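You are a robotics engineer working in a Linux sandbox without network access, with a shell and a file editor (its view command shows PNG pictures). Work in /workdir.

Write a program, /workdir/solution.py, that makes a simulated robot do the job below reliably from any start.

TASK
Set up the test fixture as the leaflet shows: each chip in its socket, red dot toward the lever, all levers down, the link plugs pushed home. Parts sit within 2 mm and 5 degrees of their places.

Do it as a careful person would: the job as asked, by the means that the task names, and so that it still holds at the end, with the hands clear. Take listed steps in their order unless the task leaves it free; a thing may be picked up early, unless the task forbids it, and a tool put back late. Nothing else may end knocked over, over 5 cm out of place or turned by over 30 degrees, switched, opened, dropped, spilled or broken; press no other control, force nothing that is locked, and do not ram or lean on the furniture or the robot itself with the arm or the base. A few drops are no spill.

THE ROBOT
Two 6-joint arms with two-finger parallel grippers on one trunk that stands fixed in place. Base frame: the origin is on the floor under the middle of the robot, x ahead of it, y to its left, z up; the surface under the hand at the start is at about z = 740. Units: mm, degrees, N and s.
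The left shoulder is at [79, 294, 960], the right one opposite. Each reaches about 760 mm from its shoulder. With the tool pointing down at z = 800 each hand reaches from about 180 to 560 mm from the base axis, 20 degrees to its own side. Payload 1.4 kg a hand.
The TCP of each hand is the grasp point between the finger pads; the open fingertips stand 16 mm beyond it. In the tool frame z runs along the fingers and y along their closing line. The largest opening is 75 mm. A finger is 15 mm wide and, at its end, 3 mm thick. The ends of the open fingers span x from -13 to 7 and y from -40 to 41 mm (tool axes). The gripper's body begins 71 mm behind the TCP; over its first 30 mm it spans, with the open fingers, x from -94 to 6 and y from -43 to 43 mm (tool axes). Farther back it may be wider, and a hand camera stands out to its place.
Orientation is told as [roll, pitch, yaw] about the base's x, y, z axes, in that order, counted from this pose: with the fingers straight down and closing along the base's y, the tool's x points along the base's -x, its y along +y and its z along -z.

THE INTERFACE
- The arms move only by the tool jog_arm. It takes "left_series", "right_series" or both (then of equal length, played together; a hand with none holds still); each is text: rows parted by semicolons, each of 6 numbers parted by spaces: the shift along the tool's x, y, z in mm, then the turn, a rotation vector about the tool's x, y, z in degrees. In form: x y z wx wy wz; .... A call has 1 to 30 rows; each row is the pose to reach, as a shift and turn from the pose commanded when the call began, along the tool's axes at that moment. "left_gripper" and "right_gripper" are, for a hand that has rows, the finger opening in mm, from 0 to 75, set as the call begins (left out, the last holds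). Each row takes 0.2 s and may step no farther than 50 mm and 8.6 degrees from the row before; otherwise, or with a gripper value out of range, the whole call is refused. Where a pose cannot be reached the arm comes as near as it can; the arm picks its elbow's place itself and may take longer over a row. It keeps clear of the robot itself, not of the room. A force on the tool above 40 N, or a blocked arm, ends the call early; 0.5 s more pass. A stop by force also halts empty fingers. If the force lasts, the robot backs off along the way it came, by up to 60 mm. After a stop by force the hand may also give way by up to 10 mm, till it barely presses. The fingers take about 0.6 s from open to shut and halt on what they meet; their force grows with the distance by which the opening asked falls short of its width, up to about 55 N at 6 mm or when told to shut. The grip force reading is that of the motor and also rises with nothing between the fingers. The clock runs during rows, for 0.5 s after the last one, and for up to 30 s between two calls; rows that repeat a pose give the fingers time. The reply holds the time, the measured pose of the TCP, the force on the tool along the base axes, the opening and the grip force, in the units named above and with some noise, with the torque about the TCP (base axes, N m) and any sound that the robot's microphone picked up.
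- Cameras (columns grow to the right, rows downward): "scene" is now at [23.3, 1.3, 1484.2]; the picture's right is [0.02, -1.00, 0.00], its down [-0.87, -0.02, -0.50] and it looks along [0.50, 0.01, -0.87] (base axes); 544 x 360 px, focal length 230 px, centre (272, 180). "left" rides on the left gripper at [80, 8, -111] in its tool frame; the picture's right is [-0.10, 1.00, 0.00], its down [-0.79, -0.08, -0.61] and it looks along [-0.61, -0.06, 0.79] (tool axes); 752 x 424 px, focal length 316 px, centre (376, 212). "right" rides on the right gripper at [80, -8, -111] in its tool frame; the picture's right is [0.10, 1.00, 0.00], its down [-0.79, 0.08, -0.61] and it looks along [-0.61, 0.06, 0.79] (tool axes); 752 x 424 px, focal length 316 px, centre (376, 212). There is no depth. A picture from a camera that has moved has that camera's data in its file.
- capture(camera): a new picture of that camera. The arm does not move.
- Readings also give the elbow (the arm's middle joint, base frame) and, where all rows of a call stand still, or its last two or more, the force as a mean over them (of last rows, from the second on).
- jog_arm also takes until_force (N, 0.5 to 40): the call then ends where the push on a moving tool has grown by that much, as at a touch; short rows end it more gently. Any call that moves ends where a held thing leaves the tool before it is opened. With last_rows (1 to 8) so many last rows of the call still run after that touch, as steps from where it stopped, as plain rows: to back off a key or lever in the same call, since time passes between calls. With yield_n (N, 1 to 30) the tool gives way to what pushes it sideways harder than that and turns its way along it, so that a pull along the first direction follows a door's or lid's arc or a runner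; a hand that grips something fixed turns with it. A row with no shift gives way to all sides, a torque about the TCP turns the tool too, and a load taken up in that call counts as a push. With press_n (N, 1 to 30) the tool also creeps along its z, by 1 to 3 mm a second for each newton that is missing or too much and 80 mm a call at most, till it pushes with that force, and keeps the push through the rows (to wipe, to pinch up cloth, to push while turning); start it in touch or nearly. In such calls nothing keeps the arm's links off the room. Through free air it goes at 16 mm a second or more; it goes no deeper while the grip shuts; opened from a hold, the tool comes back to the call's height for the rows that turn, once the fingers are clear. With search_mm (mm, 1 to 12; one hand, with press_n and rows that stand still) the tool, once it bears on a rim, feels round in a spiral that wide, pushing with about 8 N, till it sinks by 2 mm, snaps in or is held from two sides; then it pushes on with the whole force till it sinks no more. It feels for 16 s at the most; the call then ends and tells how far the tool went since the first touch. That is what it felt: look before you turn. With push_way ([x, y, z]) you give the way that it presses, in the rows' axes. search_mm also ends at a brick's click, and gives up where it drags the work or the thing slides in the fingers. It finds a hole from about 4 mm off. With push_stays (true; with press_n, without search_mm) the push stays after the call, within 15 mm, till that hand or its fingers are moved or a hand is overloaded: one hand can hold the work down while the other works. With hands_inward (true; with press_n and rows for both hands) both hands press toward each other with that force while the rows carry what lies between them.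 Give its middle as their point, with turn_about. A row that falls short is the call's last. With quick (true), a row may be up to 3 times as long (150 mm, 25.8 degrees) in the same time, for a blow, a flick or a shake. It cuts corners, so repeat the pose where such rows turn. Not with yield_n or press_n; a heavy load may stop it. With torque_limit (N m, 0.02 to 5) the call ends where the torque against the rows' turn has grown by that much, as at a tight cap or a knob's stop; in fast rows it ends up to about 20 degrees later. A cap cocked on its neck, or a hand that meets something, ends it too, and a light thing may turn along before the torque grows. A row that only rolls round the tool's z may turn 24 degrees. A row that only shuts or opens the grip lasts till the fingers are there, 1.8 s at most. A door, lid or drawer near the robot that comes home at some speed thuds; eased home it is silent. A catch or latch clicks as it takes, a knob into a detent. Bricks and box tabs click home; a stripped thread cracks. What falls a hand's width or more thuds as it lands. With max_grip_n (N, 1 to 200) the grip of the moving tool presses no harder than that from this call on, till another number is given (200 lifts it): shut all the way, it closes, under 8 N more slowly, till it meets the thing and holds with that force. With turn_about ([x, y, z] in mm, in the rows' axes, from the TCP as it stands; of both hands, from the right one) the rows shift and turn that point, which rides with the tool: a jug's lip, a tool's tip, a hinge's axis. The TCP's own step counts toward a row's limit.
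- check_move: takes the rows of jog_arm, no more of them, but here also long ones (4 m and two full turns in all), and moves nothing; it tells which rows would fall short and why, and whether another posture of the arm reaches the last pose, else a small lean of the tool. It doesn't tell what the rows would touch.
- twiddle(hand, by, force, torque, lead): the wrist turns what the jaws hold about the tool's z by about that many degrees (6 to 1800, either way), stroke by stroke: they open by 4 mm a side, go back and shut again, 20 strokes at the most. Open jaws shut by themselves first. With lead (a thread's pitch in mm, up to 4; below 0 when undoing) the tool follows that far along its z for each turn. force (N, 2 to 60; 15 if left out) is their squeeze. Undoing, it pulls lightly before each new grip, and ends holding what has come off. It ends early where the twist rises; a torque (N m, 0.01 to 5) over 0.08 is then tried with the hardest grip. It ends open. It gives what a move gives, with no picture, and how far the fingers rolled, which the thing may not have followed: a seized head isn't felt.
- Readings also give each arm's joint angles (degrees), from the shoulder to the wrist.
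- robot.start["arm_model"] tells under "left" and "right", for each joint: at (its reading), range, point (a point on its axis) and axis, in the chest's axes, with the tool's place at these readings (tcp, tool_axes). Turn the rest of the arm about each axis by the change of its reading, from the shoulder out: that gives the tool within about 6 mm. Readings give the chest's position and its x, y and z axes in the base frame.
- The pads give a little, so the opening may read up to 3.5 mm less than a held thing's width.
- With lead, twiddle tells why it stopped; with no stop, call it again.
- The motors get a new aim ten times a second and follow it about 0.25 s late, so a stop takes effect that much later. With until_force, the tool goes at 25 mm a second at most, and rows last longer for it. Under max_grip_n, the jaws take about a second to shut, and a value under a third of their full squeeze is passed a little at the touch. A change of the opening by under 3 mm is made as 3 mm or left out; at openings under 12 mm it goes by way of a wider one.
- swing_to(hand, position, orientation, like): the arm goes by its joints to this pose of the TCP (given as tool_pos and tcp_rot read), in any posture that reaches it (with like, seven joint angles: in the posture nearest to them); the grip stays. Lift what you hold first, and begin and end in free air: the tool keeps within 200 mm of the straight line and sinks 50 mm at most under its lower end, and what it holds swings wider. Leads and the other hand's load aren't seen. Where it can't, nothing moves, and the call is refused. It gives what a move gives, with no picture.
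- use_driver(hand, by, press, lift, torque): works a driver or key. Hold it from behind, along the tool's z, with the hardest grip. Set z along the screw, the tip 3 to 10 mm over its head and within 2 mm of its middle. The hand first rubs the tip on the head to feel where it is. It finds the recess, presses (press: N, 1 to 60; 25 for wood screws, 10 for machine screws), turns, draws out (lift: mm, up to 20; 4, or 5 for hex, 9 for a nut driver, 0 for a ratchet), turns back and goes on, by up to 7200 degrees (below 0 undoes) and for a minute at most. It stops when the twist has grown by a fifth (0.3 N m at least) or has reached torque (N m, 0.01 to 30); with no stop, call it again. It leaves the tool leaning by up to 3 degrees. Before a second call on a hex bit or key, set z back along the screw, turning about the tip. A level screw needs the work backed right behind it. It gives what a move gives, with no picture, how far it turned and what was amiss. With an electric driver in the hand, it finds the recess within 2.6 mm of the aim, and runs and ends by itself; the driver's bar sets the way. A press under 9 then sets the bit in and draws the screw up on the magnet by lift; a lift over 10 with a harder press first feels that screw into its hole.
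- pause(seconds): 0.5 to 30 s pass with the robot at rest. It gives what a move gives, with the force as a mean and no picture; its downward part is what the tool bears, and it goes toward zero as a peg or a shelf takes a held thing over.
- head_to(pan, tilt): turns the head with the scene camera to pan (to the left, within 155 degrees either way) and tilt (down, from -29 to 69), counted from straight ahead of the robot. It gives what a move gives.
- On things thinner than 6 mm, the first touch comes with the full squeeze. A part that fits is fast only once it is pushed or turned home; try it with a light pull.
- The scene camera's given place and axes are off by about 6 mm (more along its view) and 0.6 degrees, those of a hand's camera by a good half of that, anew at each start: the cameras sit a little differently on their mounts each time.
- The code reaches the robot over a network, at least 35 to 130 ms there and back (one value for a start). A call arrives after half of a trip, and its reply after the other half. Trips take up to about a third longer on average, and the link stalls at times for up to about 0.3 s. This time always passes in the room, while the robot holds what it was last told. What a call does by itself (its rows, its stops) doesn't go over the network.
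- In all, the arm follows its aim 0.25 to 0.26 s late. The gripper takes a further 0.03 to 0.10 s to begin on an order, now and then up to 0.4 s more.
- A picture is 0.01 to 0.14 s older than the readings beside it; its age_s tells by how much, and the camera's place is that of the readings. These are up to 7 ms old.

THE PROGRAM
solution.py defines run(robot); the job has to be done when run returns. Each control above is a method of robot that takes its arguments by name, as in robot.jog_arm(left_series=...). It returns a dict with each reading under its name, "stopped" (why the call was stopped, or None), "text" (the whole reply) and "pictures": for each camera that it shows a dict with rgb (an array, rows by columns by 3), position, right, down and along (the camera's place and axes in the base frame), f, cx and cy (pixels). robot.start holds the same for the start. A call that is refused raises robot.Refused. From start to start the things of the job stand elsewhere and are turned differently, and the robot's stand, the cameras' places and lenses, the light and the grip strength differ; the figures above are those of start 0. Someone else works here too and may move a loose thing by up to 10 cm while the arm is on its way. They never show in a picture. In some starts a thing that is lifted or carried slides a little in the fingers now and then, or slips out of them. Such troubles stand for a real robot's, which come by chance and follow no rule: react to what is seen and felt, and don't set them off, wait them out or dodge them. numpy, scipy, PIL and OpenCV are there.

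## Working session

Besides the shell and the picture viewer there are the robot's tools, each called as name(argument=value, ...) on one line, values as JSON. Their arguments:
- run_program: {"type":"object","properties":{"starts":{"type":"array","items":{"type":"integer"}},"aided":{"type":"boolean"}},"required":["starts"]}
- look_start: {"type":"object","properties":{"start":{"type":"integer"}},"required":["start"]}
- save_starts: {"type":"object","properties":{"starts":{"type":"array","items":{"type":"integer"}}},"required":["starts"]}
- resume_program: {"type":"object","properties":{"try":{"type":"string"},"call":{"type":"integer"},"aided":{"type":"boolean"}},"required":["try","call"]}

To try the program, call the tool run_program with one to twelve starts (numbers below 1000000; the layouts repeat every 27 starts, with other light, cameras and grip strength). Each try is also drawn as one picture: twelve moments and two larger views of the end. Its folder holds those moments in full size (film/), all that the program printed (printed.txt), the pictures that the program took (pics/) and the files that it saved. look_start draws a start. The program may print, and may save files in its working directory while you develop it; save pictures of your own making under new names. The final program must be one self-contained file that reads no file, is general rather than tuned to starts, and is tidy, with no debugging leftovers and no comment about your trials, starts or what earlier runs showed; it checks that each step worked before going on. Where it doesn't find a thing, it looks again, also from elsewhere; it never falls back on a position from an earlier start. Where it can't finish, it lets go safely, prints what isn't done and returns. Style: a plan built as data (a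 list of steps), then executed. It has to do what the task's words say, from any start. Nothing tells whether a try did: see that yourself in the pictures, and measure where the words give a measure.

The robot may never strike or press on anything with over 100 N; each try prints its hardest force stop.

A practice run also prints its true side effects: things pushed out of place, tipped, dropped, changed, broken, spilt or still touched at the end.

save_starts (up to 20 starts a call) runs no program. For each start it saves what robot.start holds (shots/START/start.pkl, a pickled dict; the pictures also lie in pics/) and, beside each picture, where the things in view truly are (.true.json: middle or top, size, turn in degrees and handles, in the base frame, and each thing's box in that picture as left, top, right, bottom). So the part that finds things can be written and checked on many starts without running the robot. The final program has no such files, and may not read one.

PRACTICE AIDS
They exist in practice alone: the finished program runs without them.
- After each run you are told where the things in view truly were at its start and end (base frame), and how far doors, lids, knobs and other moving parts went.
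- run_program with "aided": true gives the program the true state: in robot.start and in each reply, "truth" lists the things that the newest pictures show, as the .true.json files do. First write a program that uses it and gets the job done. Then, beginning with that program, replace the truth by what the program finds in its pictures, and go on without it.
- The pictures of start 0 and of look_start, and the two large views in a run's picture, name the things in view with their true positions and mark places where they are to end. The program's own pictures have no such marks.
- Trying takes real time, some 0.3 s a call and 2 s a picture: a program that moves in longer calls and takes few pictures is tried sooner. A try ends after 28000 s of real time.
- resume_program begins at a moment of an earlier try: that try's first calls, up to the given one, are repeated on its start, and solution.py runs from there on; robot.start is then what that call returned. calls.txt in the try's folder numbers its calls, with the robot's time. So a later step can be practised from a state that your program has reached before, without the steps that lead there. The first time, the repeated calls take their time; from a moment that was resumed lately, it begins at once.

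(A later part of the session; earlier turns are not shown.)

```bash
cd /workdir && cat src/37_things.py
```

```text
# ---------------------------------------------------------------- the loose parts
# Each kind lists its grasps as tool poses in its own frame, with a cost and a finger opening.

def patch(xs, ys, z=0.):
    return np.array([(x, y, z) for x in xs for y in ys], float)


TIP = np.array([.5, 0, 15.6])       # the middle of the fingertips' ends
PAD = np.array([-1.5, 0, 9.5])      # the middle of what the pads touch of a plug


def pointing(pitch=0., yaw=0., lean=0.):
    """A tool orientation; a pitch below zero points the fingers ahead."""
    return spin(2, yaw) @ spin(0, lean) @ spin(1, pitch) @ DOWN


def slope(X):
    """Degrees by which a frame's z leans from the vertical."""
    return np.degrees(np.arccos(np.clip(X[2, 2], -1, 1)))


def from_above(view, height):
    """Places, 2 mm apart, on a level around the view's middle, their colours, and which of them show well."""
    places = grid((400, 2), (400, 2)).reshape(401, 401, 2) + view.on_level(view.centre, height)[:2]
    places = np.dstack([places, np.full((401, 401), height)])
    pixels = view.pixels(places)
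    return places, sample(view.plain, pixels), (nearest(view.open, pixels) > 0) & (norm(places - view.camera[:3, 3], axis=2) < 420)


def peaks(merit, least, count):
    """The cells of a map's highest summits."""
    for _ in range(count):
        v, u = np.unravel_index(merit.argmax(), merit.shape)
        if merit[v, u] >= least:
            cv2.circle(merit, (int(u), int(v)), 14, -1, -1)
            yield v, u


class Chip:
    upset, board_level = False, BOARD + 12
    kind, bounds, width = 'chip', ((-25.5, -8, -CHIP_HEIGHT), (25.5, 8, 0)), CHIP_WIDTH
    flat, levels = np.eye(4), (TABLE + CHIP_HEIGHT, TABLE + 19)     # on the table, on the chip rest
    stock, likely = {'white': 2, 'purple': 2, 'grey': 2}, (-55, 290, TABLE - BOARD)
    hover, squeeze, care, turn_doubt = 9, 10, .7, 3
    clutter, widest_grip, widest_on_board = 9, 19.5, 20.5       # wider fingers would straddle a socket
    grasps = np.array([shift(z=abs(pitch) / 22 - 4.3) @ pointing(pitch, yaw) @ shift(*-TIP)
                       for yaw in (0, 180) for pitch in (24, 12, 0, -10, -20, -28, -36)])
    grasp_costs, openings, final = np.tile([2.5, 1.5, .3, 0, .3, .9, 2.2], 2), np.full(14, 27), np.ones(14, bool)

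    def __init__(self, colour, X):
        self.colour, self.pose, self.shape = colour, X, chip_shape(colour)
        self.home = None

    @staticmethod
    def colour_at(view, X):
        body, lid, dot = (view.colour(carry(X, points)) for points in (
            patch((-12, -9, 10, 13, 16, 19, 22), (-4, 0, 4)), patch((-3, 0, 3), (-3, 0, 3)), patch((DOT_X - 1, DOT_X + 1), (-1, 1))))
        if body is None or lid is None or dot is None:
            return None
        if body[0] + body[2] > 2.17 * body[1]:
            return 'purple'
        gold = lid[0] / body[0] - lid[2] / body[2]
        return 'white' if (body[0] / dot[0] - .83) / .17 + (gold - .1) / .12 > 0 else 'grey'

    @staticmethod
    def spot(view, colours, height):
        """The chips of these colours that a view shows at about that height, found by their red dots."""
        r, g, b = np.moveaxis(view.plain, 2, 0)
        found = []
        for blob in blobs((r > 1.35 * g) & (r > 1.35 * b) & (r > 110) & (view.open > 0), 3):
            dot = view.on_level(blob, height)
            if not (1.5 < np.ptp(dot, axis=0).max() < 11 and norm(dot[0] - view.camera[:3, 3]) < 420):
                continue
            poses = shift(*dot.mean(0)) @ spin(2, np.arange(0, 360, 3.)) @ shift(-DOT_X)
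            scores = [match(view, chip_shape(colour)((0, 0, 1)), poses, 1.2) for colour in CHIP_LOOKS]
            colour, X = list(CHIP_LOOKS)[np.argmax(np.max(scores, 1))], poses[np.max(scores, 0).argmax()]
            for tilt in (1, 1, 12):
                fit = Fit([view], chip_shape(colour), X, (8, 8, 8, tilt, tilt, 4), reaches=(4, 3, 2, 2))
                before, colour, X = colour, Chip.colour_at(view, fit.pose), fit.pose
                if colour is None or colour == before and fit.share > .85:
                    break
            note('chip', colour, fit.share, fit.count, X[:3, 3], heading(X))  #dev
            if colour in colours and fit.share > .7 and fit.count > 55:
                found.append(Chip(colour, X))
        return found


class UpturnedChip(Chip):
    """A chip that has fallen on its back. Its final grasps, steep and near one end, serve to turn it over."""
    upset, board_level = True, BOARD + 7
    bounds, levels = ((-25.5, -8, -3.2), (25.5, 8, 5)), (TABLE + 3.2, TABLE + 9.2)
    grasps = np.array([spin(2, yaw) @ shift(-13 * (pitch < -40), 0, abs(pitch) / 12 - 2.2) @ pointing(pitch) @ shift(*-TIP)
                       for yaw in (0, 180) for pitch in (24, 12, 0, -10, -20, -30, -44)])
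    grasp_costs, final = np.tile([2.5, 1.5, .3, 0, .3, .9, 3], 2), np.arange(14) % 7 == 6

    def __init__(self, colour, X):
        super().__init__(colour, X)
        self.shape = underside_shape(colour)

    @staticmethod
    def mask(rgb, colour):
        r, g, b = np.moveaxis(rgb, -1, 0)
        purple = (r > 1.12 * g) & (b > 1.12 * g)
        return purple if colour == 'purple' else ~purple & (r > .9 * np.maximum(g, b)) & (r < 1.25 * b) & (r > 85)

    @classmethod
    def spot(cls, view, colours, height):
        """Bars of a chip's size and colour without a red dot."""
        (places, rgb, clear), found, yaws = from_above(view, height), [], np.arange(0, 180, 6.)
        u, v = abs(carry(spin(2, -yaws), grid((32, 2), (32, 2), (0, 1)))[..., :2].T).transpose(0, 2, 1).reshape(2, -1, 33, 33)
        inside, about = (u < 24) & (v < 6), (u < 31) & (v < 13) & ((u > 27) | (v > 9))
        for colour in colours:
            mask = (cls.mask(rgb, colour) & clear).astype(np.float32)
            merits = np.array([cv2.filter2D(mask, -1, a / a.sum() - b / b.sum()) for a, b in zip(inside, about)])
            for cell in peaks(merits.max(0), .6, 3):
                X = level(*places[cell], yaws[merits[:, cell[0], cell[1]].argmax()])
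                fit = max((Fit([view], underside_shape(colour), X, (8, 8, 8, tilt / 4, tilt, 4), reaches=(4, 3, 2, 2)) for tilt in (1, 12)),
                          key=lambda fit: fit.share - slope(fit.pose) / 100)
                ends = carry(fit.pose, patch((DOT_X, -DOT_X), [0]))
                note('upturned', colour, fit.share, fit.count, fit.pose[:3, 3], heading(fit.pose), slope(fit.pose))  #dev
                if fit.convinces(.65, 38) and view.sees(ends).all() and cls.mask(view.colours(ends), colour).all():
                    found.append(cls(colour, fit.pose))
        return found


LYING = shift(-PLUG_TALL / 2) @ spin(1, 90)         # a plug on its side, about its body's middle, pins toward -x


def plug_grasps():
    """Across the plug's width, also askew or, to gain reach, scantily; or along it with one finger between
    the pins. Only one is final: with any other the hand could not hold the plug upright over its jack."""
    rows = []
    for pitch in (30, 22, 12, 0, -12, -22, -30, -36, -41, -46):
        for yaw in (0, 14, -14, 28, -28, 90, 102, 78):
            along = yaw > 45
            opening = {0: 41, 14: 45, 28: 48}.get(abs(yaw), 38)
            for flip in (0, 180) if pitch < -20 or not along else ():
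                for lean, scant in ((0, 0), (12, 0), (-12, 0)) + ((0, 1), (8, 1), (-8, 1)) * (pitch < -20 and not along):
                    final = pitch == 30 and yaw == flip == lean == 0
                    G = (spin(2, yaw + flip) @ shift(4 * final - 6 * scant) @ pointing(pitch, 0, lean)
                         @ shift(*-(np.array([3, 0, 14]) if along else PAD)))
                    lowest = min(carry(G, patch((-5.3, 6), (5.5 - opening / 2, opening / 2 - 5.5), TIP[2])), key=lambda tip: tip[2])
                    G = raised(G, (.5 if lean else 2 + along) - PLUG_THICK / 2 - lowest[2])
                    cost = (.04 * abs(abs(yaw) - 90 * along) + 2.5 * (along + scant) + .15 * abs(lean) + (pitch / 40) ** 2
                            + 2 * bool(along and lean and lowest[0] < 0))
                    rows.append((inv(LYING) @ G, cost, opening, final))
    return map(np.array, zip(*rows))


class Plug:
    upset, board_level = False, BOARD + 12
    kind, bounds, width = 'plug', ((-6.5, -15, -PIN_LENGTH), (6.5, 15, PLUG_TALL)), PLUG_WIDE
    flat, levels = LYING, (TABLE + PLUG_THICK / 2,)
    stock, likely = dict.fromkeys(PLUG_LOOKS, 1), (-40, -250, TABLE - BOARD)
    hover, squeeze, care, turn_doubt = 16, 40, 1.2, .5
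    clutter, widest_grip, widest_on_board = 24, 45, 75
    grasps, grasp_costs, openings, final = plug_grasps()

    def __init__(self, colour, X):
        self.colour, self.pose, self.shape = colour, X, plug_shape(colour)
        self.home, self.inspected = None, False

    @staticmethod
    def masks(rgb):
        r, g, b = np.moveaxis(rgb, -1, 0)
        return {'red': (r > 1.5 * g) & (r > 1.5 * b) & (r > 70),
                'yellow': (r > 1.24 * b) & (g > 1.14 * b) & (r > g) & (r < 1.45 * g) & (r > 115),
                'blue': (b > 1.7 * r) & (b > 1.3 * g) & (b > 60),
                'white': (np.minimum(r, b) > .88 * np.maximum(r, b)) & (g < 1.12 * r) & (r > 140)}

    @classmethod
    def spot(cls, view, colours, height):
        """The plugs of these colours that a view shows resting at about that height."""
        places, rgb, clear = from_above(view, height + 1.5)
        masks, found, tries = cls.masks(rgb), [], grid((6, 3), (6, 3), (177, 6))
        for colour in colours:
            mask, shape, fits = (masks[colour] & clear).astype(np.float32), plug_shape(colour), []
            for cell in peaks(cv2.blur(mask, (11, 11)) - 1.5 * cv2.blur(mask, (35, 35)), .25, 4):
                poses = shift(*places[cell][:2], height) @ pose(tries * [1, 1, 0], tries * [0, 0, 1]) @ cls.flat
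                scores = np.zeros(len(poses))
                for yaw in np.arange(-165, 180, 30):
                    some = abs(tries[:, 2] - yaw) <= 15
                    eye = (inv(level(*places[cell], yaw) @ cls.flat) @ view.camera)[:3, 3]
                    scores[some] = match(view, shape(eye), poses[some], 1.5)
                for _ in range(3):
                    X = poses[scores.argmax()]
                    scores[abs(wrap(tries[:, 2] - tries[scores.argmax(), 2])) < 40] = -99
                    fit = Fit([view], shape, X, (6, 6, 3, 3, 3, 6), X @ inv(cls.flat), reaches=(5, 4, 3, 2))
                    inner = view.colour(carry(fit.pose, patch((-3, 3), (-9, 0, 9), 13)))
                    if inner is not None and cls.masks(inner)[colour]:
                        fits.append(fit)
            best = max(fits, key=lambda fit: fit.share * fit.count, default=None)
            if best: note(cls.__name__, colour, best.share, best.count, (best.pose @ inv(cls.flat))[:3, 3], heading(best.pose @ inv(cls.flat)))  #dev
            if best and best.convinces(.68, 40):
                found.append(cls(colour, best.pose))
        return found


class PlugOnEdge(Plug):
    upset, flat, levels = True, spin(0, 90) @ LYING, (TABLE + PLUG_WIDE / 2,)


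class PlugOnHead(Plug):
    upset, flat, levels = True, spin(1, 90) @ PlugOnEdge.flat, (TABLE + PLUG_TALL / 2,)


UPSET_KINDS = {Chip: [UpturnedChip], Plug: [PlugOnEdge, PlugOnHead]}       # how else a thing that fell may rest


def lying(thing):
    """The thing's frame that is level while it lies flat."""
    return thing.pose @ inv(thing.flat)
```

```bash
cd /workdir && cat src/60_handling.py
```

```text
# ---------------------------------------------------------------- finding things

def over_board(bench, point, margin=0.):
    return (abs(carry(inv(bench.fixture), [point])[0, :2]) < [WALL_X + margin, WALL_Y + margin]).all()


def to_place(bench, Kind, colour):
    """How many things of that kind and colour are not yet in their places."""
    return Kind.stock[colour] - sum((thing.kind, thing.colour) == (Kind.kind, colour) and thing.home is not None for thing in bench.things)


def take_stock(bench, view, Kind, on_board=False, colours=None):
    """Enter the loose things of a kind that a view shows on the table, or on the fixture."""
    unhidden = view.open.copy()
    for thing in bench.things:
        if thing.home is not None:
            view.hide(carry(thing.pose, box(*thing.bounds)))
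    if not on_board:
        view.hide(carry(bench.fixture, box(*BASE)))
    colours = colours or [colour for colour in Kind.stock if to_place(bench, Kind, colour)]
    for seen in Kind.spot(view, colours, Kind.board_level if on_board else np.mean(Kind.levels)):
        if on_board == over_board(bench, lying(seen)[:3, 3]):
            bench.things = [thing for thing in bench.things if not (
                thing.kind == Kind.kind and thing.home is None and
                (apart(thing.pose, seen.pose) < 14 or Kind.stock[seen.colour] == 1 and thing.colour == seen.colour))] + [seen]
    view.open = unhidden


def search(bench, Kind, colour, near=None):
    """The known loose things of that kind and colour. Looks first near a point, if one is given,
    and then over the table and the fixture, from two sides, till there is one."""
    stops = carry(bench.fixture, patch((-150, 0, 150), (-420, -240, -80, 80, 240, 420), TABLE - BOARD))
    first = carry(bench.fixture, [Kind.likely])[0] if near is None else np.r_[near[:2], TABLE]
    stops = [first] + sorted(stops, key=lambda stop: norm(stop - first))
    for count, (aside, point) in enumerate((aside, point) for aside in (0, 50, -50) for point in stops):
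        if bench.loose(Kind, colour) and (near is None or count):
            return bench.loose(Kind, colour)
        view = bench.look_at(point + [0, 0, 15], 230, 72, aside)
        if view:
            fallen = near is not None or aside != 0
            places = (False, True) if fallen and over_board(bench, point, 60) else (False,)
            for on_board in places:
                take_stock(bench, view, Kind, on_board)
            for Upset, on_board in product(UPSET_KINDS[Kind] * fallen, places):
                if len(bench.loose(Kind, colour)) < to_place(bench, Kind, colour):
                    take_stock(bench, view, Upset, on_board, [colour])
    raise Missing(f'no {colour} {Kind.kind} is in sight')


def unhidden(bench, thing, X):
    """The thing's shape, without what the fixture hides of it at about the pose X."""
    M, boxes = inv(bench.fixture) @ X, [BASE] + bench.on_board(thing)

    def shape(eye):
        rows = thing.shape(eye)
        return rows[~behind(carry(M, [eye])[0], carry(M, rows[:, :3]), boxes)]
    return shape


def find_again(bench, view, thing):
    """Bring a lying thing's pose up to date from a view. One view tells its distance poorly,
    so its height is drawn toward that of what it lies on."""
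    X = lying(thing)
    height = min(thing.levels, key=lambda z: abs(z - X[2, 3]))
    if slope(X) < 5 and abs(height - X[2, 3]) < 6:
        X = level(*X[:2, 3], height, heading(X))
    guess = X @ thing.flat
    shape, poses = unhidden(bench, thing, guess), pose(grid((14, 1), (14, 1), (0, 1))) @ guess
    outline = in_sight(view, shape, guess)
    best = poses[match(view, outline, poses, 1.5).argmax()] if len(outline) else guess
    fits = []
    for start, rise, tilt in ((guess, .8, .5), (best, .8, .5), (guess, 4, 6)):
        fits.append(Fit([view], shape, guess, (6, 6, max(rise, 2 * (not view.placed)), tilt, tilt, 4), X, start))
        note('  again', fits[-1].share, fits[-1].count, parts(inv(X) @ fits[-1].pose @ inv(thing.flat)), (fits[-1].pose @ inv(thing.flat))[:3, 3], view.placed)  #dev
        if fits[-1].convinces(.72, 30):
            break
    fit = max(fits, key=lambda fit: fit.share)
    if not fit.convinces(.56, 30):
        bench.lose(thing)
        raise Trouble(f'the {thing.colour} {thing.kind} is not where it was')
    thing.pose = fit.pose


def inspect(bench, plug):
    """Look at a plug from two sides: how it lies, and what stands about it."""
    views, point = [], lying(plug)[:3, 3]
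    for aside in (45, -45):
        view = bench.look_at(point, 170, 70, aside, [view.arm for view in views])
        if view:
            views.append(view)
            take_stock(bench, view, Plug, over_board(bench, point), [plug.colour])
    if plug in bench.things:
        bench.lose(plug)
        raise Trouble(f'the {plug.colour} plug is not where it was')
    about = norm(bench.ground.places - point, axis=2) < 45
    bench.ground.bare |= about & ~np.any([bench.unexplained(view) for view in views], 0)
    for seen in bench.loose(Plug, plug.colour):
        seen.inspected = norm(lying(seen)[:3, 3] - point) < 20


# ---------------------------------------------------------------- choosing grasps and places

def strain(arm, G, rise=22.):
    """How awkward it is to be at G and to rise from there; infinite out of reach. With the elbow
    nearly straight, small moves are coarse."""
    q = arm.joints_for(G)
    room = np.min([joint_room(q), joint_room(arm.joints_for(raised(G, rise))) + 4, 2 - 2 * arm.stretch(q, arm.error)[1]], 0)
    return np.where(room > 1, 20 / (np.maximum(room, 1) + 4) + (np.maximum(55 - q[..., 2], 0) / 13) ** 2, np.inf)


def graspable(thing):
    """The thing's pose, set level unless it clearly leans."""
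    X = lying(thing)
    return thing.pose if slope(X) > 6 else level(*X[:3, 3], heading(X)) @ thing.flat


class Routes:
    """The ways to bring a thing to its goal: at once, or set down on the table and taken anew."""

    def __init__(self, bench, thing, goal):
        self.bench, self.thing, self.goal = bench, thing, goal
        self.heights = bench.heights(thing, thing.clutter)
        self.hands = {arm: hand_points(arm, thing.openings.max()) for arm in bench.arms}
        room = cv2.distanceTransform((self.heights.tight <= TABLE).astype(np.uint8), cv2.DIST_L2, 5) * CELL
        spots = bench.ground.places[::10, ::10][room[::10, ::10] > 38]
        remote = norm(spots - carry(bench.fixture, [(-150, 0, TABLE - BOARD)]), axis=1)
        spots, remote = spots[np.argsort(remote)[:140]], np.sort(remote)[:140]
        self.places = (pose(spots + [0, 0, thing.levels[0] - TABLE])[:, None] @ spin(2, np.arange(0, 360, 15.)) @ thing.flat).reshape(-1, 4, 4)
        self.finals = [(arm, g, cost + self.direct(arm, g)) for arm in bench.arms
                       for g, cost in zip(thing.grasps[thing.final], thing.grasp_costs[thing.final]) if np.isfinite(self.direct(arm, g))]
        self.next_costs = np.array([strain(arm, self.places @ g) + cost for arm, g, cost in self.finals] + [np.repeat(15 + remote / 20, 24)])
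        self.place_costs = 5 + np.repeat(20 / (nearest(room, cells_of(spots)) - 28), 24)

    def direct(self, arm, g):
        return 10. if self.thing.upset else 2 * float(strain(arm, self.goal @ g))

    def staging(self, arm, g):
        """Cost and pose of the best place on the table for the thing when it is held by the grasp g."""
        own = self.place_costs + strain(arm, self.places @ g)
        best = np.argsort(own + self.next_costs.min(0))[:60]
        costs = self.next_costs[:, best]
        for row, (other, final, _) in enumerate(self.finals):
            costs[row] += self.heights.crowding(self.places[best] @ final, self.hands[other])
        costs = own[best] + costs.min(0) + self.heights.crowding(self.places[best] @ g, self.hands[arm])
        return (costs.min(), self.places[best[costs.argmin()]]) if len(best) else (np.inf, None)

    def choose(self):
        """Cost, arm and number of the best grasp for the thing where it lies."""
        thing, options = self.thing, []
        poses = graspable(thing) @ thing.grasps
        for arm in self.bench.arms:
            costs = strain(arm, poses) + thing.grasp_costs
            for G in self.bench.misses:
                costs += 4 * (norm(parts(inv(G) @ poses), axis=1) < 15)
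            for opening in np.unique(thing.openings):
                some = (thing.openings == opening) & np.isfinite(costs)
                if some.any():
                    costs[some] += self.heights.crowding(poses[some], hand_points(arm, opening))
            for k in set(np.argsort(costs)[:4]) | set(np.flatnonzero(thing.final)):
                if np.isfinite(costs[k]):
                    onward = self.direct(arm, thing.grasps[k]) if thing.final[k] else np.inf
                    options.append((costs[k] + (onward if np.isfinite(onward) else self.staging(arm, thing.grasps[k])[0]), arm, k))
        return min(options, key=lambda option: option[0], default=(np.inf, None, None))


# ---------------------------------------------------------------- taking and setting down

SIGHT_LINE = shift(*PAD) @ spin(1, -33.5)       # at the pads, z along the camera's ray to them


def lowest_view(bench, arm, thing, G):
    """From how far over the grasp G the hand's camera still sees a thing past the fixture."""
    for rise in range(thing.hover, 82, 8):
        eye = (inv(thing.pose) @ bench.above(arm, G, rise) @ arm.mount)[:3, 3]
        if len(unhidden(bench, thing, thing.pose)(eye)) > .8 * len(thing.shape(eye)):
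            return rise
    return 80


def take(bench, arm, thing, k):
    """Close in on a thing by eye, grip it with the grasp k and lift it."""
    g, planned = thing.grasps[k], thing.pose
    rise = lowest_view(bench, arm, thing, graspable(thing) @ g)
    opening = min(thing.openings[k], thing.widest_on_board if over_board(bench, planned[:3, 3]) else 75)
    bench.travel(arm, bench.above(arm, graspable(thing) @ g, max(rise, thing.hover + 15)), opening)
    for _ in range(4):
        find_again(bench, bench.look(arm), thing)
        if apart(thing.pose, planned) > 15 or norm(parts(inv(planned) @ thing.pose)[3:]) > 14:
            raise Trouble(f'the {thing.colour} {thing.kind} has been moved')
        G = graspable(thing) @ g
        if apart(bench.above(arm, G, rise), arm.pose) < 2.5:
            break
        arm.glide(bench.above(arm, G, rise), 8)
    bench.misses.append(G)
    arm.glide(G, 4)
    arm.settle(G, within=thing.care, tries=3)
    keep('mark', 'grasp'); arm.view()  #dev
    arm.grip(0, thing.squeeze if thing.final[k] else 14, 6)
    note('  gripped', arm.opening, rise)  #dev
    if arm.opening > thing.widest_grip:
        arm.grip(opening + 3)
        raise Trouble(f'the fingers have met something beside the {thing.colour} {thing.kind}')
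    arm.load, arm.grasp, arm.hold = thing, k, inv(arm.pose) @ thing.pose
    arm.glide(bench.above(arm, arm.pose, 22), 5)
    check_hold(bench, arm, bench.look(arm))
    bench.misses.pop()


def squared(hold):
    """A hold as the pads' squeeze makes it: square to them and midway between them."""
    across = hold[:3, 1] * np.sign(hold[1, 1])
    X = shift(*hold[:3, 3] * [1, 0, 1]) @ pose(turn=np.degrees(np.arccos(min(across[1], 1))) * unit(np.cross(across, [0, 1, 0])))
    return X @ shift(*-hold[:3, 3]) @ hold


def check_hold(bench, arm, view):
    """Measure how the load sits in the fingers. The picture tells little along the camera's ray."""
    thing, G = arm.load, arm.pose
    if arm.opening < .55 * thing.width:
        raise Trouble(f'the {thing.colour} {thing.kind} is not in the hand')
    square = abs(arm.opening - thing.width + 1) < 2.2 and abs(arm.hold[1, 1]) > .7
    guess, about = G @ (squared(arm.hold) if square else arm.hold), G @ SIGHT_LINE
    doubt, shape = (3, .7, .3, 1, thing.turn_doubt, 1) if square else (4, 3, 3, 6, 6, 6), unhidden(bench, thing, guess)
    fit, outline = Fit([view], shape, guess, doubt, about), in_sight(view, shape, guess)
    if fit.share < .6 and len(outline):
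        tries = grid((10, 2), (9 * int(thing.turn_doubt), 4.5))
        poses = about @ pose(tries[:, :1] * [1, 0, 0], tries[:, 1:] * [0, 1, 0]) @ inv(about) @ guess
        slid = poses[(match(view, outline, poses, 1.2) - .15 * norm(tries * [1, .3], axis=1)).argmax()]
        other = Fit([view], shape, slid, doubt, about, reaches=(5, 4, 3, 2))
        fit = other if other.share > .7 and other.count > 1.2 * fit.count else fit
    note('  hold', fit.share, fit.count, parts(inv(about) @ fit.pose @ inv(guess) @ about), arm.opening, 'pad', carry(inv(fit.pose) @ G, [PAD])[0], slope(inv(fit.pose) @ G @ DOWN))  #dev
    arm.hold = inv(G) @ (fit.pose if fit.share > .45 else guess)
    thing.pose = G @ arm.hold


def let_go(bench, arm, opening):
    thing = arm.load
    thing.pose, arm.load = arm.pose @ arm.hold, None
    arm.grip(opening)
    arm.glide(bench.above(arm, arm.pose, thing.hover + 12), 5)


def let_off(bench, arm, opening):
    """Leave a fixed thing: the arm is eased first, or it would spring away as the fingers open."""
    with suppress(Trouble):
        arm.relax()
    with suppress(Trouble):
        arm.grip(opening)
        arm.glide(bench.above(arm, arm.pose, 26), 6)


def table_grasp(arm):
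    """The grasp that rests the load on the table with the hand tilted as when it took it."""
    thing = arm.load
    G = thing.flat @ thing.grasps[arm.grasp]
    X = G @ arm.hold
    lowest = min(carry(X, box(*thing.bounds))[:, 2].min(), carry(G, patch((-5.3, 6), (-20, 20), TIP[2]))[:, 2].min())
    X = X @ inv(thing.flat)
    return inv(level(*X[:2, 3], lowest + thing.levels[0] - TABLE, heading(X)) @ thing.flat) @ G


def find_room(bench, arm, thing, goal, grasp):
    """Carry the load over a spot that a look shows bare, and from which it can go on to its goal;
    gives the thing's pose there. grasp() gives the tool's pose relative to that."""
    for _ in range(4):
        cost, place = Routes(bench, thing, goal).staging(arm, grasp())
        if not np.isfinite(cost):
            bench.survey_front(arm)
            continue
        note('stage', cost, place[:3, 3], heading(place @ inv(thing.flat)))  #dev
        bench.travel(arm, raised(place @ grasp(), 24))
        view = bench.look(arm)
        check_hold(bench, arm, view)
        taken = bench.unexplained(view) & (norm(bench.ground.places - (place @ inv(thing.flat))[:3, 3], axis=2) < 36)
        note('  taken', taken.sum())  #dev
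        if taken.sum() < 25:
            return place
        bench.ground.bare &= ~taken
    raise Trouble(f'there is no room to set the {thing.colour} {thing.kind} down')


def set_down(bench, arm, goal):
    thing = arm.load
    place = find_room(bench, arm, thing, goal, lambda: table_grasp(arm))
    arm.glide(raised(place @ table_grasp(arm), 4), 6)
    arm.glide(raised(place @ table_grasp(arm), -1.5), 2)
    let_go(bench, arm, arm.opening + 12)
    thing.pose = place
    find_again(bench, bench.look(arm), thing)


def recover(bench):
    """After a trouble: lift the hand that was at work, and see whether it still holds its load."""
    for arm in bench.arms:
        try:
            if not arm.parked:
                arm.relax()
                arm.glide(bench.above(arm, arm.pose, 20), 6)
            if arm.load:
                check_hold(bench, arm, bench.look(arm))
        except Trouble:
            if arm.load and arm.opening < .55 * arm.load.width:
                arm.load.pose = arm.pose @ arm.hold
                bench.lose(arm.load)
                arm.load = None


def empty_hands(bench):
    """Lay whatever a hand still holds on the table, or else on what is right below it."""
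    for arm in bench.arms:
        with suppress(Trouble):
            if arm.load:
                set_down(bench, arm, bench.fixture)
        with suppress(Trouble):
            if arm.load:
                corners, heights = carry(arm.pose @ arm.hold, box(*arm.load.bounds)), bench.heights(arm.load)
                arm.glide(raised(arm.pose, -min((corners[:, 2] - heights.under(corners)).min(),
                                                heights.clearance(arm.pose, hand_points(arm, arm.opening)))), 5)
                let_go(bench, arm, arm.opening + 12)


def turn_over(bench, arm, goal):
    """Swing a chip that was on its back up on its end, lean it toward its pins in a light grip
    while that end bears on the table, and let it sink onto them."""
    chip = arm.load
    foot = arm.hold @ spin(2, 180 * (arm.hold[2, 0] < 0)) @ shift(CHIP_LENGTH / 2)
    standing = shift(-CHIP_LENGTH / 2, 0, -CHIP_HEIGHT) @ spin(1, 90) @ inv(foot)
    place = find_room(bench, arm, Chip(chip.colour, chip.pose), goal, lambda: standing)
    arm.glide(raised(place @ standing, -4), 3)
    arm.grip(0, 3)
    leaning = place @ shift(22, 0, -13) @ standing @ shift(*TIP) @ spin(1, -8) @ shift(*-TIP)
    arm.glide(leaning, 2.5)
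    keep('mark', 'leaning'); arm.view()  #dev
    chip.pose, arm.load = place, None
    bench.lose(chip)
    arm.glide(pose(8 * place[:3, 0]) @ leaning, 2, grip=34)
    arm.glide(raised(arm.pose, 25), 6)


def topple(bench, plug):
    """Push a standing plug over with the closed fingers, toward where there is room."""
    heights, options, tries = bench.heights(), [], grid((36, 12), (180, 30))
    for X, arm in product(lying(plug) @ spin(2, np.array([0, 180])), bench.arms):
        poses = X @ shift(0, -22, 7) @ pointing(*tries.T) @ shift(*-TIP)
        costs = (strain(arm, poses) + heights.crowding(poses, hand_points(arm, 0)) + abs(tries[:, 0]) / 20
                 + heights.under(carry(X, patch((-12, 0, 12), (15, 25, 35)))).mean() / 4)
        options.append((costs.min(), arm, poses[costs.argmin()], 32 * X[:3, 1]))
    _, arm, G, push = min(options, key=lambda option: option[0])
    bench.travel(arm, bench.above(arm, G, 35), 0)
    bench.look(arm)
    bench.lose(plug)
    for target in (G, pose(push) @ G, bench.above(arm, pose(push) @ G, 30)):
        arm.glide(target, 4)


def pick_up(bench, Kind, colour, goal):
    """Take a thing of that kind and colour by the best route to the goal; a standing plug is only laid flat."""
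    near, bench.lost_at = bench.lost_at, None
    things = search(bench, Kind, colour, near)
    if Kind is Plug and things[0].upset:
        return topple(bench, things[0])
    if Kind is Plug and not things[0].inspected:
        return inspect(bench, things[0])
    options = [(*Routes(bench, thing, goal).choose(), thing) for thing in things]
    cost, arm, k, thing = min(options, key=lambda option: option[0] - 60 * over_board(bench, option[3].pose[:3, 3]))
    note('route', colour, cost, arm and arm.side, k, lying(thing)[:3, 3], heading(lying(thing)))  #dev
    if not np.isfinite(cost):
        bench.lose(thing)
        raise Trouble(f'no hand reaches the {colour} {Kind.kind}')
    take(bench, arm, thing, k)


def bring(bench, Kind, colour, goal, put_in):
    """Bring a thing to its goal, over the table where need be. put_in(arm) tells whether it is there."""
    trouble, refusals = None, 0
    for _ in range(24):
        arm = next((arm for arm in bench.arms if arm.load), None)
        ready = arm and arm.load.final[arm.grasp]
        try:
            if not arm:
                pick_up(bench, Kind, colour, goal)
            elif ready and arm.load.upset:
                turn_over(bench, arm, goal)
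            elif ready and refusals < 2 and np.isfinite(strain(arm, goal @ inv(arm.hold))):
                refusals += 1
                if put_in(arm):
                    return
            else:
                refusals = 0
                set_down(bench, arm, goal)
        except Missing:
            raise
        except Trouble as error:
            trouble = error
            recover(bench)
    raise trouble or Trouble(f'the {colour} {Kind.kind} does not go in')
```

```bash
cd /workdir && cat src/90_plan.py src/70_chips.py && cat dev/upt.py && cat exp/d1.py
```

```text
# ---------------------------------------------------------------- the plan

CHIPS = ('white', 'purple', 'grey', 'purple', 'white', 'grey')      # sockets 1 to 6, as on the leaflet
PLUGS = {0: 'red', 2: 'yellow', 3: 'blue', 5: 'white'}              # jacks A, C, D and F


def how_far_back(bench, colour):
    with suppress(Trouble):
        return (inv(bench.fixture) @ search(bench, Plug, colour)[0].pose)[0, 3]
    return -np.inf


def make_plan(bench):
    """Steps as (name, action, arguments, the step that it needs). The plugs that lie farthest back
    come first, as a plug in its jack is in the way of those behind the board."""
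    chips = [(f'{colour} chip in socket {k + 1}', put_chip, (k, colour), None) for k, colour in enumerate(CHIPS)]
    levers = [(f'lever {k + 1} down', close_lever, (k,), chip[0]) for k, chip in enumerate(chips)]
    plugs = [(f'{colour} plug home in jack {"ABCDEF"[k]}', put_plug, (k, colour), None)
             for k, colour in sorted(PLUGS.items(), key=lambda item: -how_far_back(bench, item[1]))]
    return chips + levers + plugs


def run(robot):
    bench, undone = Bench(robot), []
    try:
        bench.get_bearings()
    except Trouble as error:
        print(f'Nothing is done: {error}')
        return
    keep('fixture', bench.fixture)  #dev
    for name, action, arguments, needed in make_plan(bench):
        try:
            note('STEP', name)  #dev
            if needed in undone:
                raise Trouble(f'it needs the {needed}')
            action(bench, *arguments)
        except Trouble as error:
            print(f'Not done: {name} ({error})')
            undone.append(name)
            empty_hands(bench)
    for arm in bench.arms:
        with suppress(Trouble):
            bench.park(arm)
    if not undone:
        print('The fixture is set up.')
# ---------------------------------------------------------------- chips

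SEAT_Z = 15.5       # the top of a seated chip over the board


def seat_of(bench, station):
    return bench.fixture @ shift(SOCKET_X, STATIONS[station], SEAT_Z)


def chip_is_seated(bench, arm, chip, station):
    """Judge from two views whether a chip lies flat in its socket; brings its pose up to date."""
    seat, views = seat_of(bench, station), [bench.look(arm)]
    aside = bench.above(arm, shift(0, -90 * arm.s, 0) @ arm.pose, 40)
    bench.travel(arm, aside)
    views.append(bench.look(arm))
    fit = max((Fit(views, chip.shape, X, (5, 5, 5, 5, 5, 5)) for X in (seat, chip.pose)), key=lambda fit: fit.share * fit.count)
    miss = parts(inv(seat) @ fit.pose)
    note('  seated', fit.share, fit.count, miss, [view.placed for view in views])  #dev
    if fit.share < .6 or fit.count < 50:
        bench.lose(chip)
        raise Trouble(f'the {chip.colour} chip is not on socket {station + 1}')
    chip.pose = fit.pose
    return (abs(miss) < [1.9, 1.9, 1.1, 6, 1.9, 3.5]).all()


def seat_chip(bench, arm, station):
    """Lower a chip nose first and a little short into its socket, slide it ahead and let go."""
    chip, seat = arm.load, seat_of(bench, station)
    over = seat @ shift(-1, 0, 7) @ spin(1, 2.5)
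    bench.travel(arm, raised(over, 17) @ inv(arm.hold))
    check_hold(bench, arm, bench.look(arm))
    for _ in range(3):
        arm.glide(over @ inv(arm.hold), 5)
        for _ in range(4):
            check_hold(bench, arm, bench.look(arm))
            miss = parts(inv(over) @ chip.pose)
            note('  over', miss)  #dev
            if (abs(miss) < [1, .55, 2, 3, 2.5, .7]).all():
                break
            arm.settle(over, arm.hold, .45, 4, (.6, 1, .3, .2, .25, .7))
        arm.nudge((0, 0, -(inv(seat) @ chip.pose)[2, 3] - 1.5), 5)
        check_hold(bench, arm, bench.look(arm, True))
        miss = parts(inv(seat) @ chip.pose)
        note('  down', miss, arm.force)  #dev
        if abs(miss[1]) + .44 * abs(miss[5]) < 1.6:
            break
        arm.glide(raised(arm.pose, 9), 4)
    arm.lean(arm.pose, seat[:3, :3] @ [2, 0, -1.5], TIP)
    check_hold(bench, arm, bench.look(arm, True))  #dev
    note('  ahead', parts(inv(seat) @ chip.pose), arm.force)  #dev
    arm.lean(arm.pose, np.array([0, 0, -.5]), TIP, 2)
    let_go(bench, arm, 25)
    if chip_is_seated(bench, arm, chip, station):
        chip.home = station
    return chip.home is not None


def put_chip(bench, station, colour):
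    bring(bench, Chip, colour, seat_of(bench, station), lambda arm: seat_chip(bench, arm, station))


import sys; sys.path.insert(0,'/workdir/dev')
from lview import *
import lib,time
lib.note=lambda *a: log_.append(' '.join(str(round(float(x),2)) if isinstance(x,(float,np.floating)) else str(x) for x in a))
ims=[];labs=[]
for v in landed(sys.argv[1]):
    log_=[]; found=[]; t=time.time()
    for K in ([UpturnedChip] if sys.argv[1]=='chip' else [PlugOnEdge,PlugOnHead]):
        for on in (False,True):
            keep_=v.open.copy()
            if not on: v.hide(carry(v.F,box(*BASE)))
            for f in K.spot(v,[v.col],K.board_level if on else np.mean(K.levels)):
                if on==(abs(carry(inv(v.F),[lying(f)[:3,3]])[0,:2])<[WALL_X,WALL_Y]).all(): found.append(f)
            v.open=keep_
    if found or sys.argv[1]=='chip' and log_: print(v.start,v.n,len(found),'%.1f'%(time.time()-t),' | '.join(l[8:] for l in log_ if float(l.split()[2])>.55)[:170])
    for f in found: ims.append(draw(v,[(f.shape,f.pose)],s=2,crop=(f.pose[:3,3],120,100))); labs.append(f'{v.start}:{v.n} {v.col}')
mont(ims,'v/a.png',6,labels=labs)
# practice only: open the fingers in mid-carry to see how things land and whether they are found again
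_follow, dropped, RNG = Arm.follow, set(), [None]
def follow(self, postures, **grip):
    t, rng = self.load, RNG[0]
    if t and len(postures) > 14 and (type(t), t.colour) not in dropped and rng.random() < .6:
        dropped.add((type(t), t.colour))
        i = rng.integers(4, len(postures) - 5)
        _follow(self, postures[:i])
        with suppress(Trouble): _follow(self, postures[i:i + 3], grip=self.opening + 8)
        self.grip(0, 20, 6)
        note('DROP', t.kind, t.colour, i, len(postures), (self.pose @ self.hold)[:3, 3], bool(t.final[self.grasp]))
        BUDGET[0] = 0
        raise Trouble('dropped on purpose')
    _follow(self, postures, **grip)
Arm.follow = follow
BUDGET = [0]
_search, _look_at = search, Bench.look_at
def search(bench, Kind, colour, near=None):
    count = [0]
    def look_at(self, *a, **k):
        count[0] += 1
        if near is not None and count[0] > 3: raise Missing('gave up early')
        v = _look_at(self, *a, **k)
        if near is not None and count[0] == 1: note('LANDED', Kind.kind, colour, near)
        return v
    Bench.look_at = look_at
    try: return _search(bench, Kind, colour, near)
    finally: Bench.look_at = _look_at
_run = run
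def run(robot):
    RNG[0] = np.random.default_rng(int(robot.start['pictures']['scene']['rgb'].sum()))
    _run(robot)
```

```bash
cd /workdir && cat src/50_bench.py && cat dev/lview.py
```

```text
# ---------------------------------------------------------------- the bench: what stands where

CELL, CORNER, CELLS = 2., np.array([-100., -900.]), (560, 900)
GREY_SPOTS = np.vstack([patch((-73, -69), STATIONS[[0, 2, 4, 5]] + 3), patch((JACK_X - 6, JACK_X + 6), STATIONS[5] + [-16, 0, 16]),
                        patch([-WALL_X], np.linspace(-140, 140, 15), -22)])       # on the fixture: labels, a pad, the front wall
TABLE_SPOTS = patch((-120, -140, -160), np.linspace(-150, 150, 11), TABLE - BOARD)
VIEW_SPOTS = np.array([(0, -.2), (0, -.45), (.4, -.35), (-.4, -.35), (.75, -.15), (-.75, -.15)])     # clear of the fingers


def cells_of(points):
    return (points[..., 1::-1] - CORNER[::-1]) / CELL


def hand_points(arm, opening):
    """Points spread over the hand, and which of them belong to the fingertips."""
    steps = np.linspace(0, 1, 9)[:, None, None, None]
    solids = gripper_parts(opening) + [carry(arm.mount, CAMERA), np.array([(0, 0, -112), carry(arm.mount, [(0, 0, -12)])[0]])]
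    points = np.vstack([(c[:, None] + steps * (c - c[:, None])).reshape(-1, 3) for c in solids])
    corners = np.vstack(solids)
    spacing = np.where(points[:, 2:] > -12, 3., 11.)
    points = np.vstack([corners, points[np.unique(np.floor(points / spacing) + spacing / 100, axis=0, return_index=True)[1]]])
    return points, points[:, 2] > -12


class Heights:
    """How high things stand all over the table."""

    def __init__(self, ground):
        self.tight = ground
        self.wide = None

    def add(self, X, low, high):
        corners = carry(X, box(low, high))
        hull = cv2.convexHull(np.rint(cells_of(corners) * 16).astype(np.int32))
        (u, v), (w, h) = np.maximum(hull[:, 0].min(0) // 16 - 1, 0), np.ptp(hull[:, 0], axis=0) // 16 + 4
        window = self.tight[v:v + h, u:u + w]
        if window.size:
            patch = cv2.fillConvexPoly(np.zeros_like(window), hull - np.int32([16 * u, 16 * v]), float(corners[:, 2].max()), 8, 4)
            np.maximum(window, patch, out=window)

    def under(self, points):
        return nearest(self.tight, cells_of(points))

    def gaps(self, G, hand):
        """Heights of the fingertips' points, and of the hand's other points, over whatever is below them."""
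        if self.wide is None:
            self.wide = cv2.dilate(self.tight, cv2.getStructuringElement(cv2.MORPH_ELLIPSE, (7, 7)))
        points, tips = hand
        P, Q = carry(G, points[tips]), carry(G, points[~tips])
        return P[..., 2] - self.under(P), Q[..., 2] - nearest(self.wide, cells_of(Q))

    def clearance(self, G, hand):
        return np.concatenate(self.gaps(G, hand), -1).min(-1)

    def crowding(self, G, hand):
        """A cost for how deep the hand at G is in what stands about."""
        tips, rest = self.gaps(G, hand)
        return 8 * (tips < -1).any(-1) + 60 * np.clip(-1 - tips, 0, 10).mean(-1) + 3 * np.clip(4 - rest.min(-1), 0, None)


class Ground:
    """Where the pictures have shown the bare table."""

    def __init__(self):
        self.places = np.dstack([np.moveaxis(np.indices(CELLS), 0, 2) * CELL + CORNER, np.full(CELLS, TABLE)])
        self.bare = np.zeros(CELLS, bool)

    def survey(self, view):
        """Which cells this view shows, and which of them are bare."""
        r, g, b = np.moveaxis(np.log(view.plain), 2, 0)
        bluish = (b - r > .1) & (b - r < .58) & (abs(g - r - .55 * (b - r)) < .03 + .2 * (b - r)) & (b > 3.8)
        pixels, way = view.pixels(self.places), self.places - view.camera[:3, 3]
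        seen = (nearest(view.open, pixels) > 0) & (norm(way, axis=2) < np.minimum(-2.6 * way[..., 2], 1.9 * view.f))
        return seen, seen & nearest(bluish, pixels)

    def take_in(self, view):
        sure = cv2.erode(self.survey(view)[1].astype(np.uint8), np.ones((3, 3) if view.placed else (11, 11)))
        self.bare |= cv2.dilate(sure, np.ones((3, 3))) > 0

    def heights(self, fixture, clutter):
        """Whatever is not bare stands as high as clutter; wide parts behind the fixture rise like the leaflet."""
        wide = cv2.morphologyEx((~self.bare).astype(np.uint8), cv2.MORPH_OPEN, np.ones((31, 31))) > 0
        back = (self.places - fixture[:3, 3]) @ fixture[:3, 0]
        return (TABLE + np.where(wide, np.clip(1.4 * (back - 125), clutter, 270), clutter * ~self.bare)).astype(np.float32)


def spot_fixture(view):
    """The fixture's pose in a picture from afar, or None."""
    r, g, b = np.moveaxis(view.soft + 8, 2, 0)
    green = (g > 1.25 * r) & (g > 1.06 * b) & (g > 35)
    fits = []
    for blob in blobs(cv2.morphologyEx(green.astype(np.uint8), cv2.MORPH_CLOSE, np.ones((5, 5))), 300)[:4]:
        (x, y), (a, b), angle = cv2.minAreaRect(view.on_level(blob, BOARD)[:, :2].astype(np.float32))
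        if not (120 < min(a, b) < 230 and 230 < max(a, b) < 380):
            continue
        yaw = angle + 90 * (a > b)
        guess = level(x, y, BOARD, yaw + 180 * (abs(wrap(yaw - np.degrees(np.arctan2(y, x)))) > 90))
        tries = grid((15, 3), (36, 3), (6, 1.5))
        poses = guess @ pose(tries * [1, 1, 0], tries * [0, 0, 1])
        best = poses[match(view, in_sight(view, fixture_shape, guess)[::2], poses, 1.).argmax()]
        fits.append(Fit([view], fixture_shape, best, (10, 10, 5, .5, .5, 3), reaches=(3, 2, 2), small=False))
        note('fixture', fits[-1].share, fits[-1].pose[:3, 3], heading(fits[-1].pose))  #dev
    best = max(fits, key=lambda fit: fit.share, default=None)
    return level(*best.pose[:2, 3], BOARD, heading(best.pose)) if best and best.share > .45 else None


class Bench:
    def __init__(self, robot):
        self.robot = robot
        self.arms = [Arm(robot, side) for side in SIDES]
        self.fixture = None
        self.ground = Ground()
        self.things, self.levers_down = [], set()
        self.lost_at, self.misses = None, []        # where a thing was last lost; grasps that failed

    def loose(self, Kind, colour):
        return [thing for thing in self.things if (thing.kind, thing.colour, thing.home) == (Kind.kind, colour, None)]

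    def lose(self, thing):
        self.things = [other for other in self.things if other is not thing]
        self.lost_at = thing.pose[:3, 3]

    def on_board(self, but=None):
        """Boxes (fixture frame) around the sockets, the levers and whatever has been put in."""
        boxes = SOCKETS + [((-84, y + 8, 0), (-55, y + 18, 12)) if k in self.levers_down else ((-61, y + 8, 0), (-51, y + 18, 37))
                           for k, y in enumerate(STATIONS)]
        for thing in self.things:
            if thing is not but and thing.home is not None:
                corners = carry(inv(self.fixture) @ thing.pose, box(*thing.bounds))
                boxes.append((corners.min(0), corners.max(0)))
        return boxes

    def other(self, arm):
        return self.arms[arm is self.arms[0]]

    def heights(self, but=None, clutter=24):
        heights = Heights(self.ground.heights(self.fixture, clutter))
        for bounds in [BASE] + self.on_board():
            heights.add(self.fixture, *bounds)
        for thing in self.things:
            if thing is not but and thing.home is None:
                heights.add(thing.pose, *thing.bounds)
        return heights

    def unexplained(self, view):
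        """The cells where a view shows neither the table nor anything known."""
        unhidden = view.open.copy()
        for X, bounds in [(self.fixture, bounds) for bounds in [BASE] + self.on_board()] + [(thing.pose, thing.bounds) for thing in self.things]:
            view.hide(carry(X, box(*np.add(bounds, [[-2.5], [2.5]]))))
        seen, bare = self.ground.survey(view)
        view.open = unhidden
        return cv2.morphologyEx((seen & ~bare).astype(np.uint8), cv2.MORPH_OPEN, np.ones((3, 3))) > 0

    # ---- getting about

    def above(self, arm, G, rise):
        """G lifted, and drawn toward the shoulder or away from it as far as the reach demands."""
        inward = unit(np.r_[np.array([60, -300 * arm.s]) - G[:2, 3], 0])
        poses = pose(np.outer(sorted(range(-57, 60, 3), key=abs), inward) + [0, 0, rise]) @ G
        room = joint_room(arm.joints_for(poses))
        return poses[(room > 0).argmax() if room.max() > 0 else room.argmax()]

    def travel(self, arm, G, grip=None):
        """Go to G over the top of everything, with the other arm out of the way."""
        if not self.other(arm).parked:
            self.park(self.other(arm))
        self.go(arm, G, grip)

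    def go(self, arm, G, grip=None):
        if arm.lost_track:
            arm.regain()
        points, tips = hand_points(arm, max(arm.opening, grip or 0))
        if arm.load:
            points, tips = np.vstack([points, carry(arm.hold, box(*arm.load.bounds))]), np.r_[tips, np.zeros(8, bool)]
        heights, here = self.heights(arm.load), arm.pose

        def gap(poses):
            return heights.clearance(poses, (points, tips))

        for margin in (25, 45, 70, 100, 140):
            ends = [self.above(arm, X, np.clip(margin - gap(X), 0, margin + 30)) for X in (here, G)]
            a, b = arm.joints_for(np.array(ends))
            path = a + (b - a) * np.linspace(0, 1, 25)[:, None]
            if min(joint_room(a), joint_room(b)) > -4 and gap(arm.pose_at(path)).min() > 16:
                break
        else:
            raise Trouble(f'the {arm.side} arm finds no clear way')
        moved = arm.pose_at(path)
        length = max(norm(np.diff(moved[:, :3, 3], axis=0), axis=1).sum() / (26 if arm.load else 40), abs(b - a).max() / 7)
        ease = (1 - np.cos(np.linspace(0, np.pi, 3 + int(1.5 * length))[1:])) / 2
        rise, fall = (arm.joints_for(between(A, B, int(norm(A[:3, 3] - B[:3, 3]) / 14) + 1)) for A, B in ((here, ends[0]), (ends[1], G)))
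        if grip is not None and abs(grip - arm.opening) > 2:
            if len(rise) > 1:
                arm.follow(rise)
            arm.follow(np.vstack([a + (b - a) * ease[:, None], fall]), grip=grip)
        else:
            arm.follow(np.vstack([rise, a + (b - a) * ease[:, None], fall]))
        if abs(b - a).max() > 8:
            arm.touch_up = np.eye(4)

    def park(self, arm):
        self.go(arm, arm.pose_at(PARKED))
        arm.swing(PARKED)

    def vantage(self, arm, point, distance, elevation=65., aside=0.):
        """Cost and tool pose for a view of a point from about that distance and elevation, and so
        many degrees to the left of the line from the shoulder."""
        toward = arm.bearing(point)
        wanted = (spin(2, toward - aside) @ spin(1, elevation))[:3, 0]
        tries = grid((45, 7.5), (100, 12.5), (44, 22))
        turns = pointing(tries[:, 0], toward + tries[:, 1], tries[:, 2])
        poses, costs = [], []
        for spot in VIEW_SPOTS:
            rays = (turns @ arm.mount)[:, :3, :3] @ unit(np.r_[spot, 1])
            for farther in (1, 1.3):
                poses.append(pose(point - farther * distance * rays - (turns @ arm.mount)[:, :3, 3]) @ turns)
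                costs.append(np.degrees(np.arccos(np.clip(rays @ wanted, -1, 1))) / 8 + 2 * norm(spot - VIEW_SPOTS[0])
                             + 5 * (farther - 1) + abs(tries) @ [0, .01, .025])
        poses, costs = np.concatenate(poses), np.concatenate(costs)
        heights, hand = self.heights(), hand_points(arm, 75)
        for some in np.array_split(np.argsort(costs), 40):
            some = some[arm.reaches(poses[some], 4)]
            some = some[heights.clearance(poses[some], hand) > 30]
            if len(some):
                return costs[some[0]], poses[some[0]]
        return np.inf, None

    def look_at(self, point, distance, elevation=65., aside=0., arms=None):
        """Take a picture of a point with the arm that gets the best view; None if no arm gets near."""
        options = [(*self.vantage(arm, point, distance, elevation, aside), arm) for arm in arms or self.arms if not arm.load]
        cost, G, arm = min(options, key=lambda option: option[0] + 1.5 * option[2].parked)
        if not np.isfinite(cost):
            return None
        self.travel(arm, G, 75)
        return self.look(arm)

    def survey_front(self, arm):
        """Look for bare table in front of the fixture."""
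        for y in (-120, 120):
            cost, G = self.vantage(arm, carry(self.fixture, [(-130, y, TABLE - BOARD)])[0], 260)
            if np.isfinite(cost):
                self.travel(arm, G)
                self.look(arm)

    # ---- finding the fixture

    def scene(self, pan):
        self.robot.head_to(pan=pan, tilt=56)
        picture = self.robot.capture(camera='scene')['pictures']['scene']
        keep('view', 'scene', picture, np.eye(4), camera_of(picture), 0, 0)  #dev
        return View(picture, camera_of(picture))

    def sight(self, arm, view, pressing=False):
        """Correct the arm's pose, and the view's, by the fixture in this view; tells whether much of it shows."""
        boxes, G = self.on_board(), view.camera @ inv(arm.mount)

        def shape(eye):
            return fixture_shape(eye, boxes)

        fit = Fit([view], shape, self.fixture, (3, 3, 3, .4, .4, .4), G, small=False)
        outline = in_sight(view, shape, self.fixture)
        if fit.share < .8 and len(outline) > 45:
            if len(outline) > 180:
                poses = view.camera @ pose(turn=grid((11, .65), (11, .65), (8, 1.6))) @ inv(view.camera) @ self.fixture
                scores, doubt = match(view, outline[::3], poses, 3), (15, 15, 15, 5, 5, 5)
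            else:
                poses = pose(grid((14, 2), (14, 2), (10, 2))) @ self.fixture
                scores, doubt = match(view, outline[::2], poses, 2), (6, 6, 6, .6, .6, .6)
            for _ in range(4):
                start = poses[scores.argmax()]
                fit = max(fit, Fit([view], shape, self.fixture, doubt, G, start, small=False), key=lambda f: f.share * f.count)
                scores[apart(poses, start) < 1.2 * doubt[0]] = -99
        note('sight', arm.side, fit.share, fit.count, parts(inv(G) @ self.fixture @ inv(fit.pose) @ G), arm.glow)  #dev
        placed = fit.share > .72 and fit.count > 90
        if placed or fit.share > .8 and fit.count > 40:
            G, arm.glow = self.fixture @ inv(fit.pose) @ G, fit.glow if placed else arm.glow
            if not pressing:
                arm.learn(G, fit.information)
            arm.touch_up = G @ inv(arm.model(arm.q, arm.error))
            view.camera = arm.pose @ arm.mount
        return placed

    def look(self, arm, pressing=False):
        """A picture from the arm, placed by the fixture where it shows."""
        view = arm.view()
        unhidden = view.open.copy()
        if arm.load:
            view.hide(carry(arm.pose @ arm.hold, box(*np.add(arm.load.bounds, [[-2], [2]]))))
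        view.arm, view.placed = arm, self.sight(arm, view, pressing)
        if view.placed and min(len(arm.greys), len(arm.table)) < 100:
            arm.greys += list(view.colours(carry(self.fixture, GREY_SPOTS)))
            arm.table += list(view.colours(carry(self.fixture, TABLE_SPOTS)))
        if arm.greys and arm.table:
            view.balance(arm.greys, arm.table)
            if view.placed or len(arm.sightings) > 3:
                self.ground.take_in(view)
        view.open = unhidden
        return view

    def get_bearings(self):
        for arm in self.arms:
            if not arm.find_mount():
                arm.swing(PARKED)
                if not arm.find_mount():
                    raise Trouble(f'the {arm.side} camera does not show its fingers')
            arm.swing(PARKED)
        for pan in (0, 35, -35):
            self.fixture = spot_fixture(self.scene(pan))
            if self.fixture is not None:
                break
        else:
            raise Trouble('the fixture is not in sight')
        for arm in self.arms:
            arm.hub = self.fixture
            for y, distance, elevation, aside in ((50, 290, 62, 0), (90, 230, 62, -40), (0, 230, 38, 20), (110, 210, 55, 60)):
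                self.look_at(carry(self.fixture, [(-10, -arm.s * y, 0)])[0], distance, elevation, aside, [arm])
            if not arm.sightings:
                raise Trouble(f'the {arm.side} camera does not find the fixture')


import sys,pickle; sys.path.insert(0,'/workdir/dev')
from viz import *
def landed(kind=None):
    for s,l,k,col,p,F,tone in pickle.load(open('/tmp/landed.pkl','rb')):
        if kind and k!=kind: continue
        v=views([l])[0]; f=Fit([v],fixture_shape,F,(3,3,3,.4,.4,.4),v.tool,small=False); v.placed=f.share>.72 and f.count>90
        if v.placed: v.camera=F@inv(f.pose)@v.camera
        if tone[0]: v.balance(*tone)
        v.start,v.col,v.near,v.F=s,col,p,F
        yield v
```

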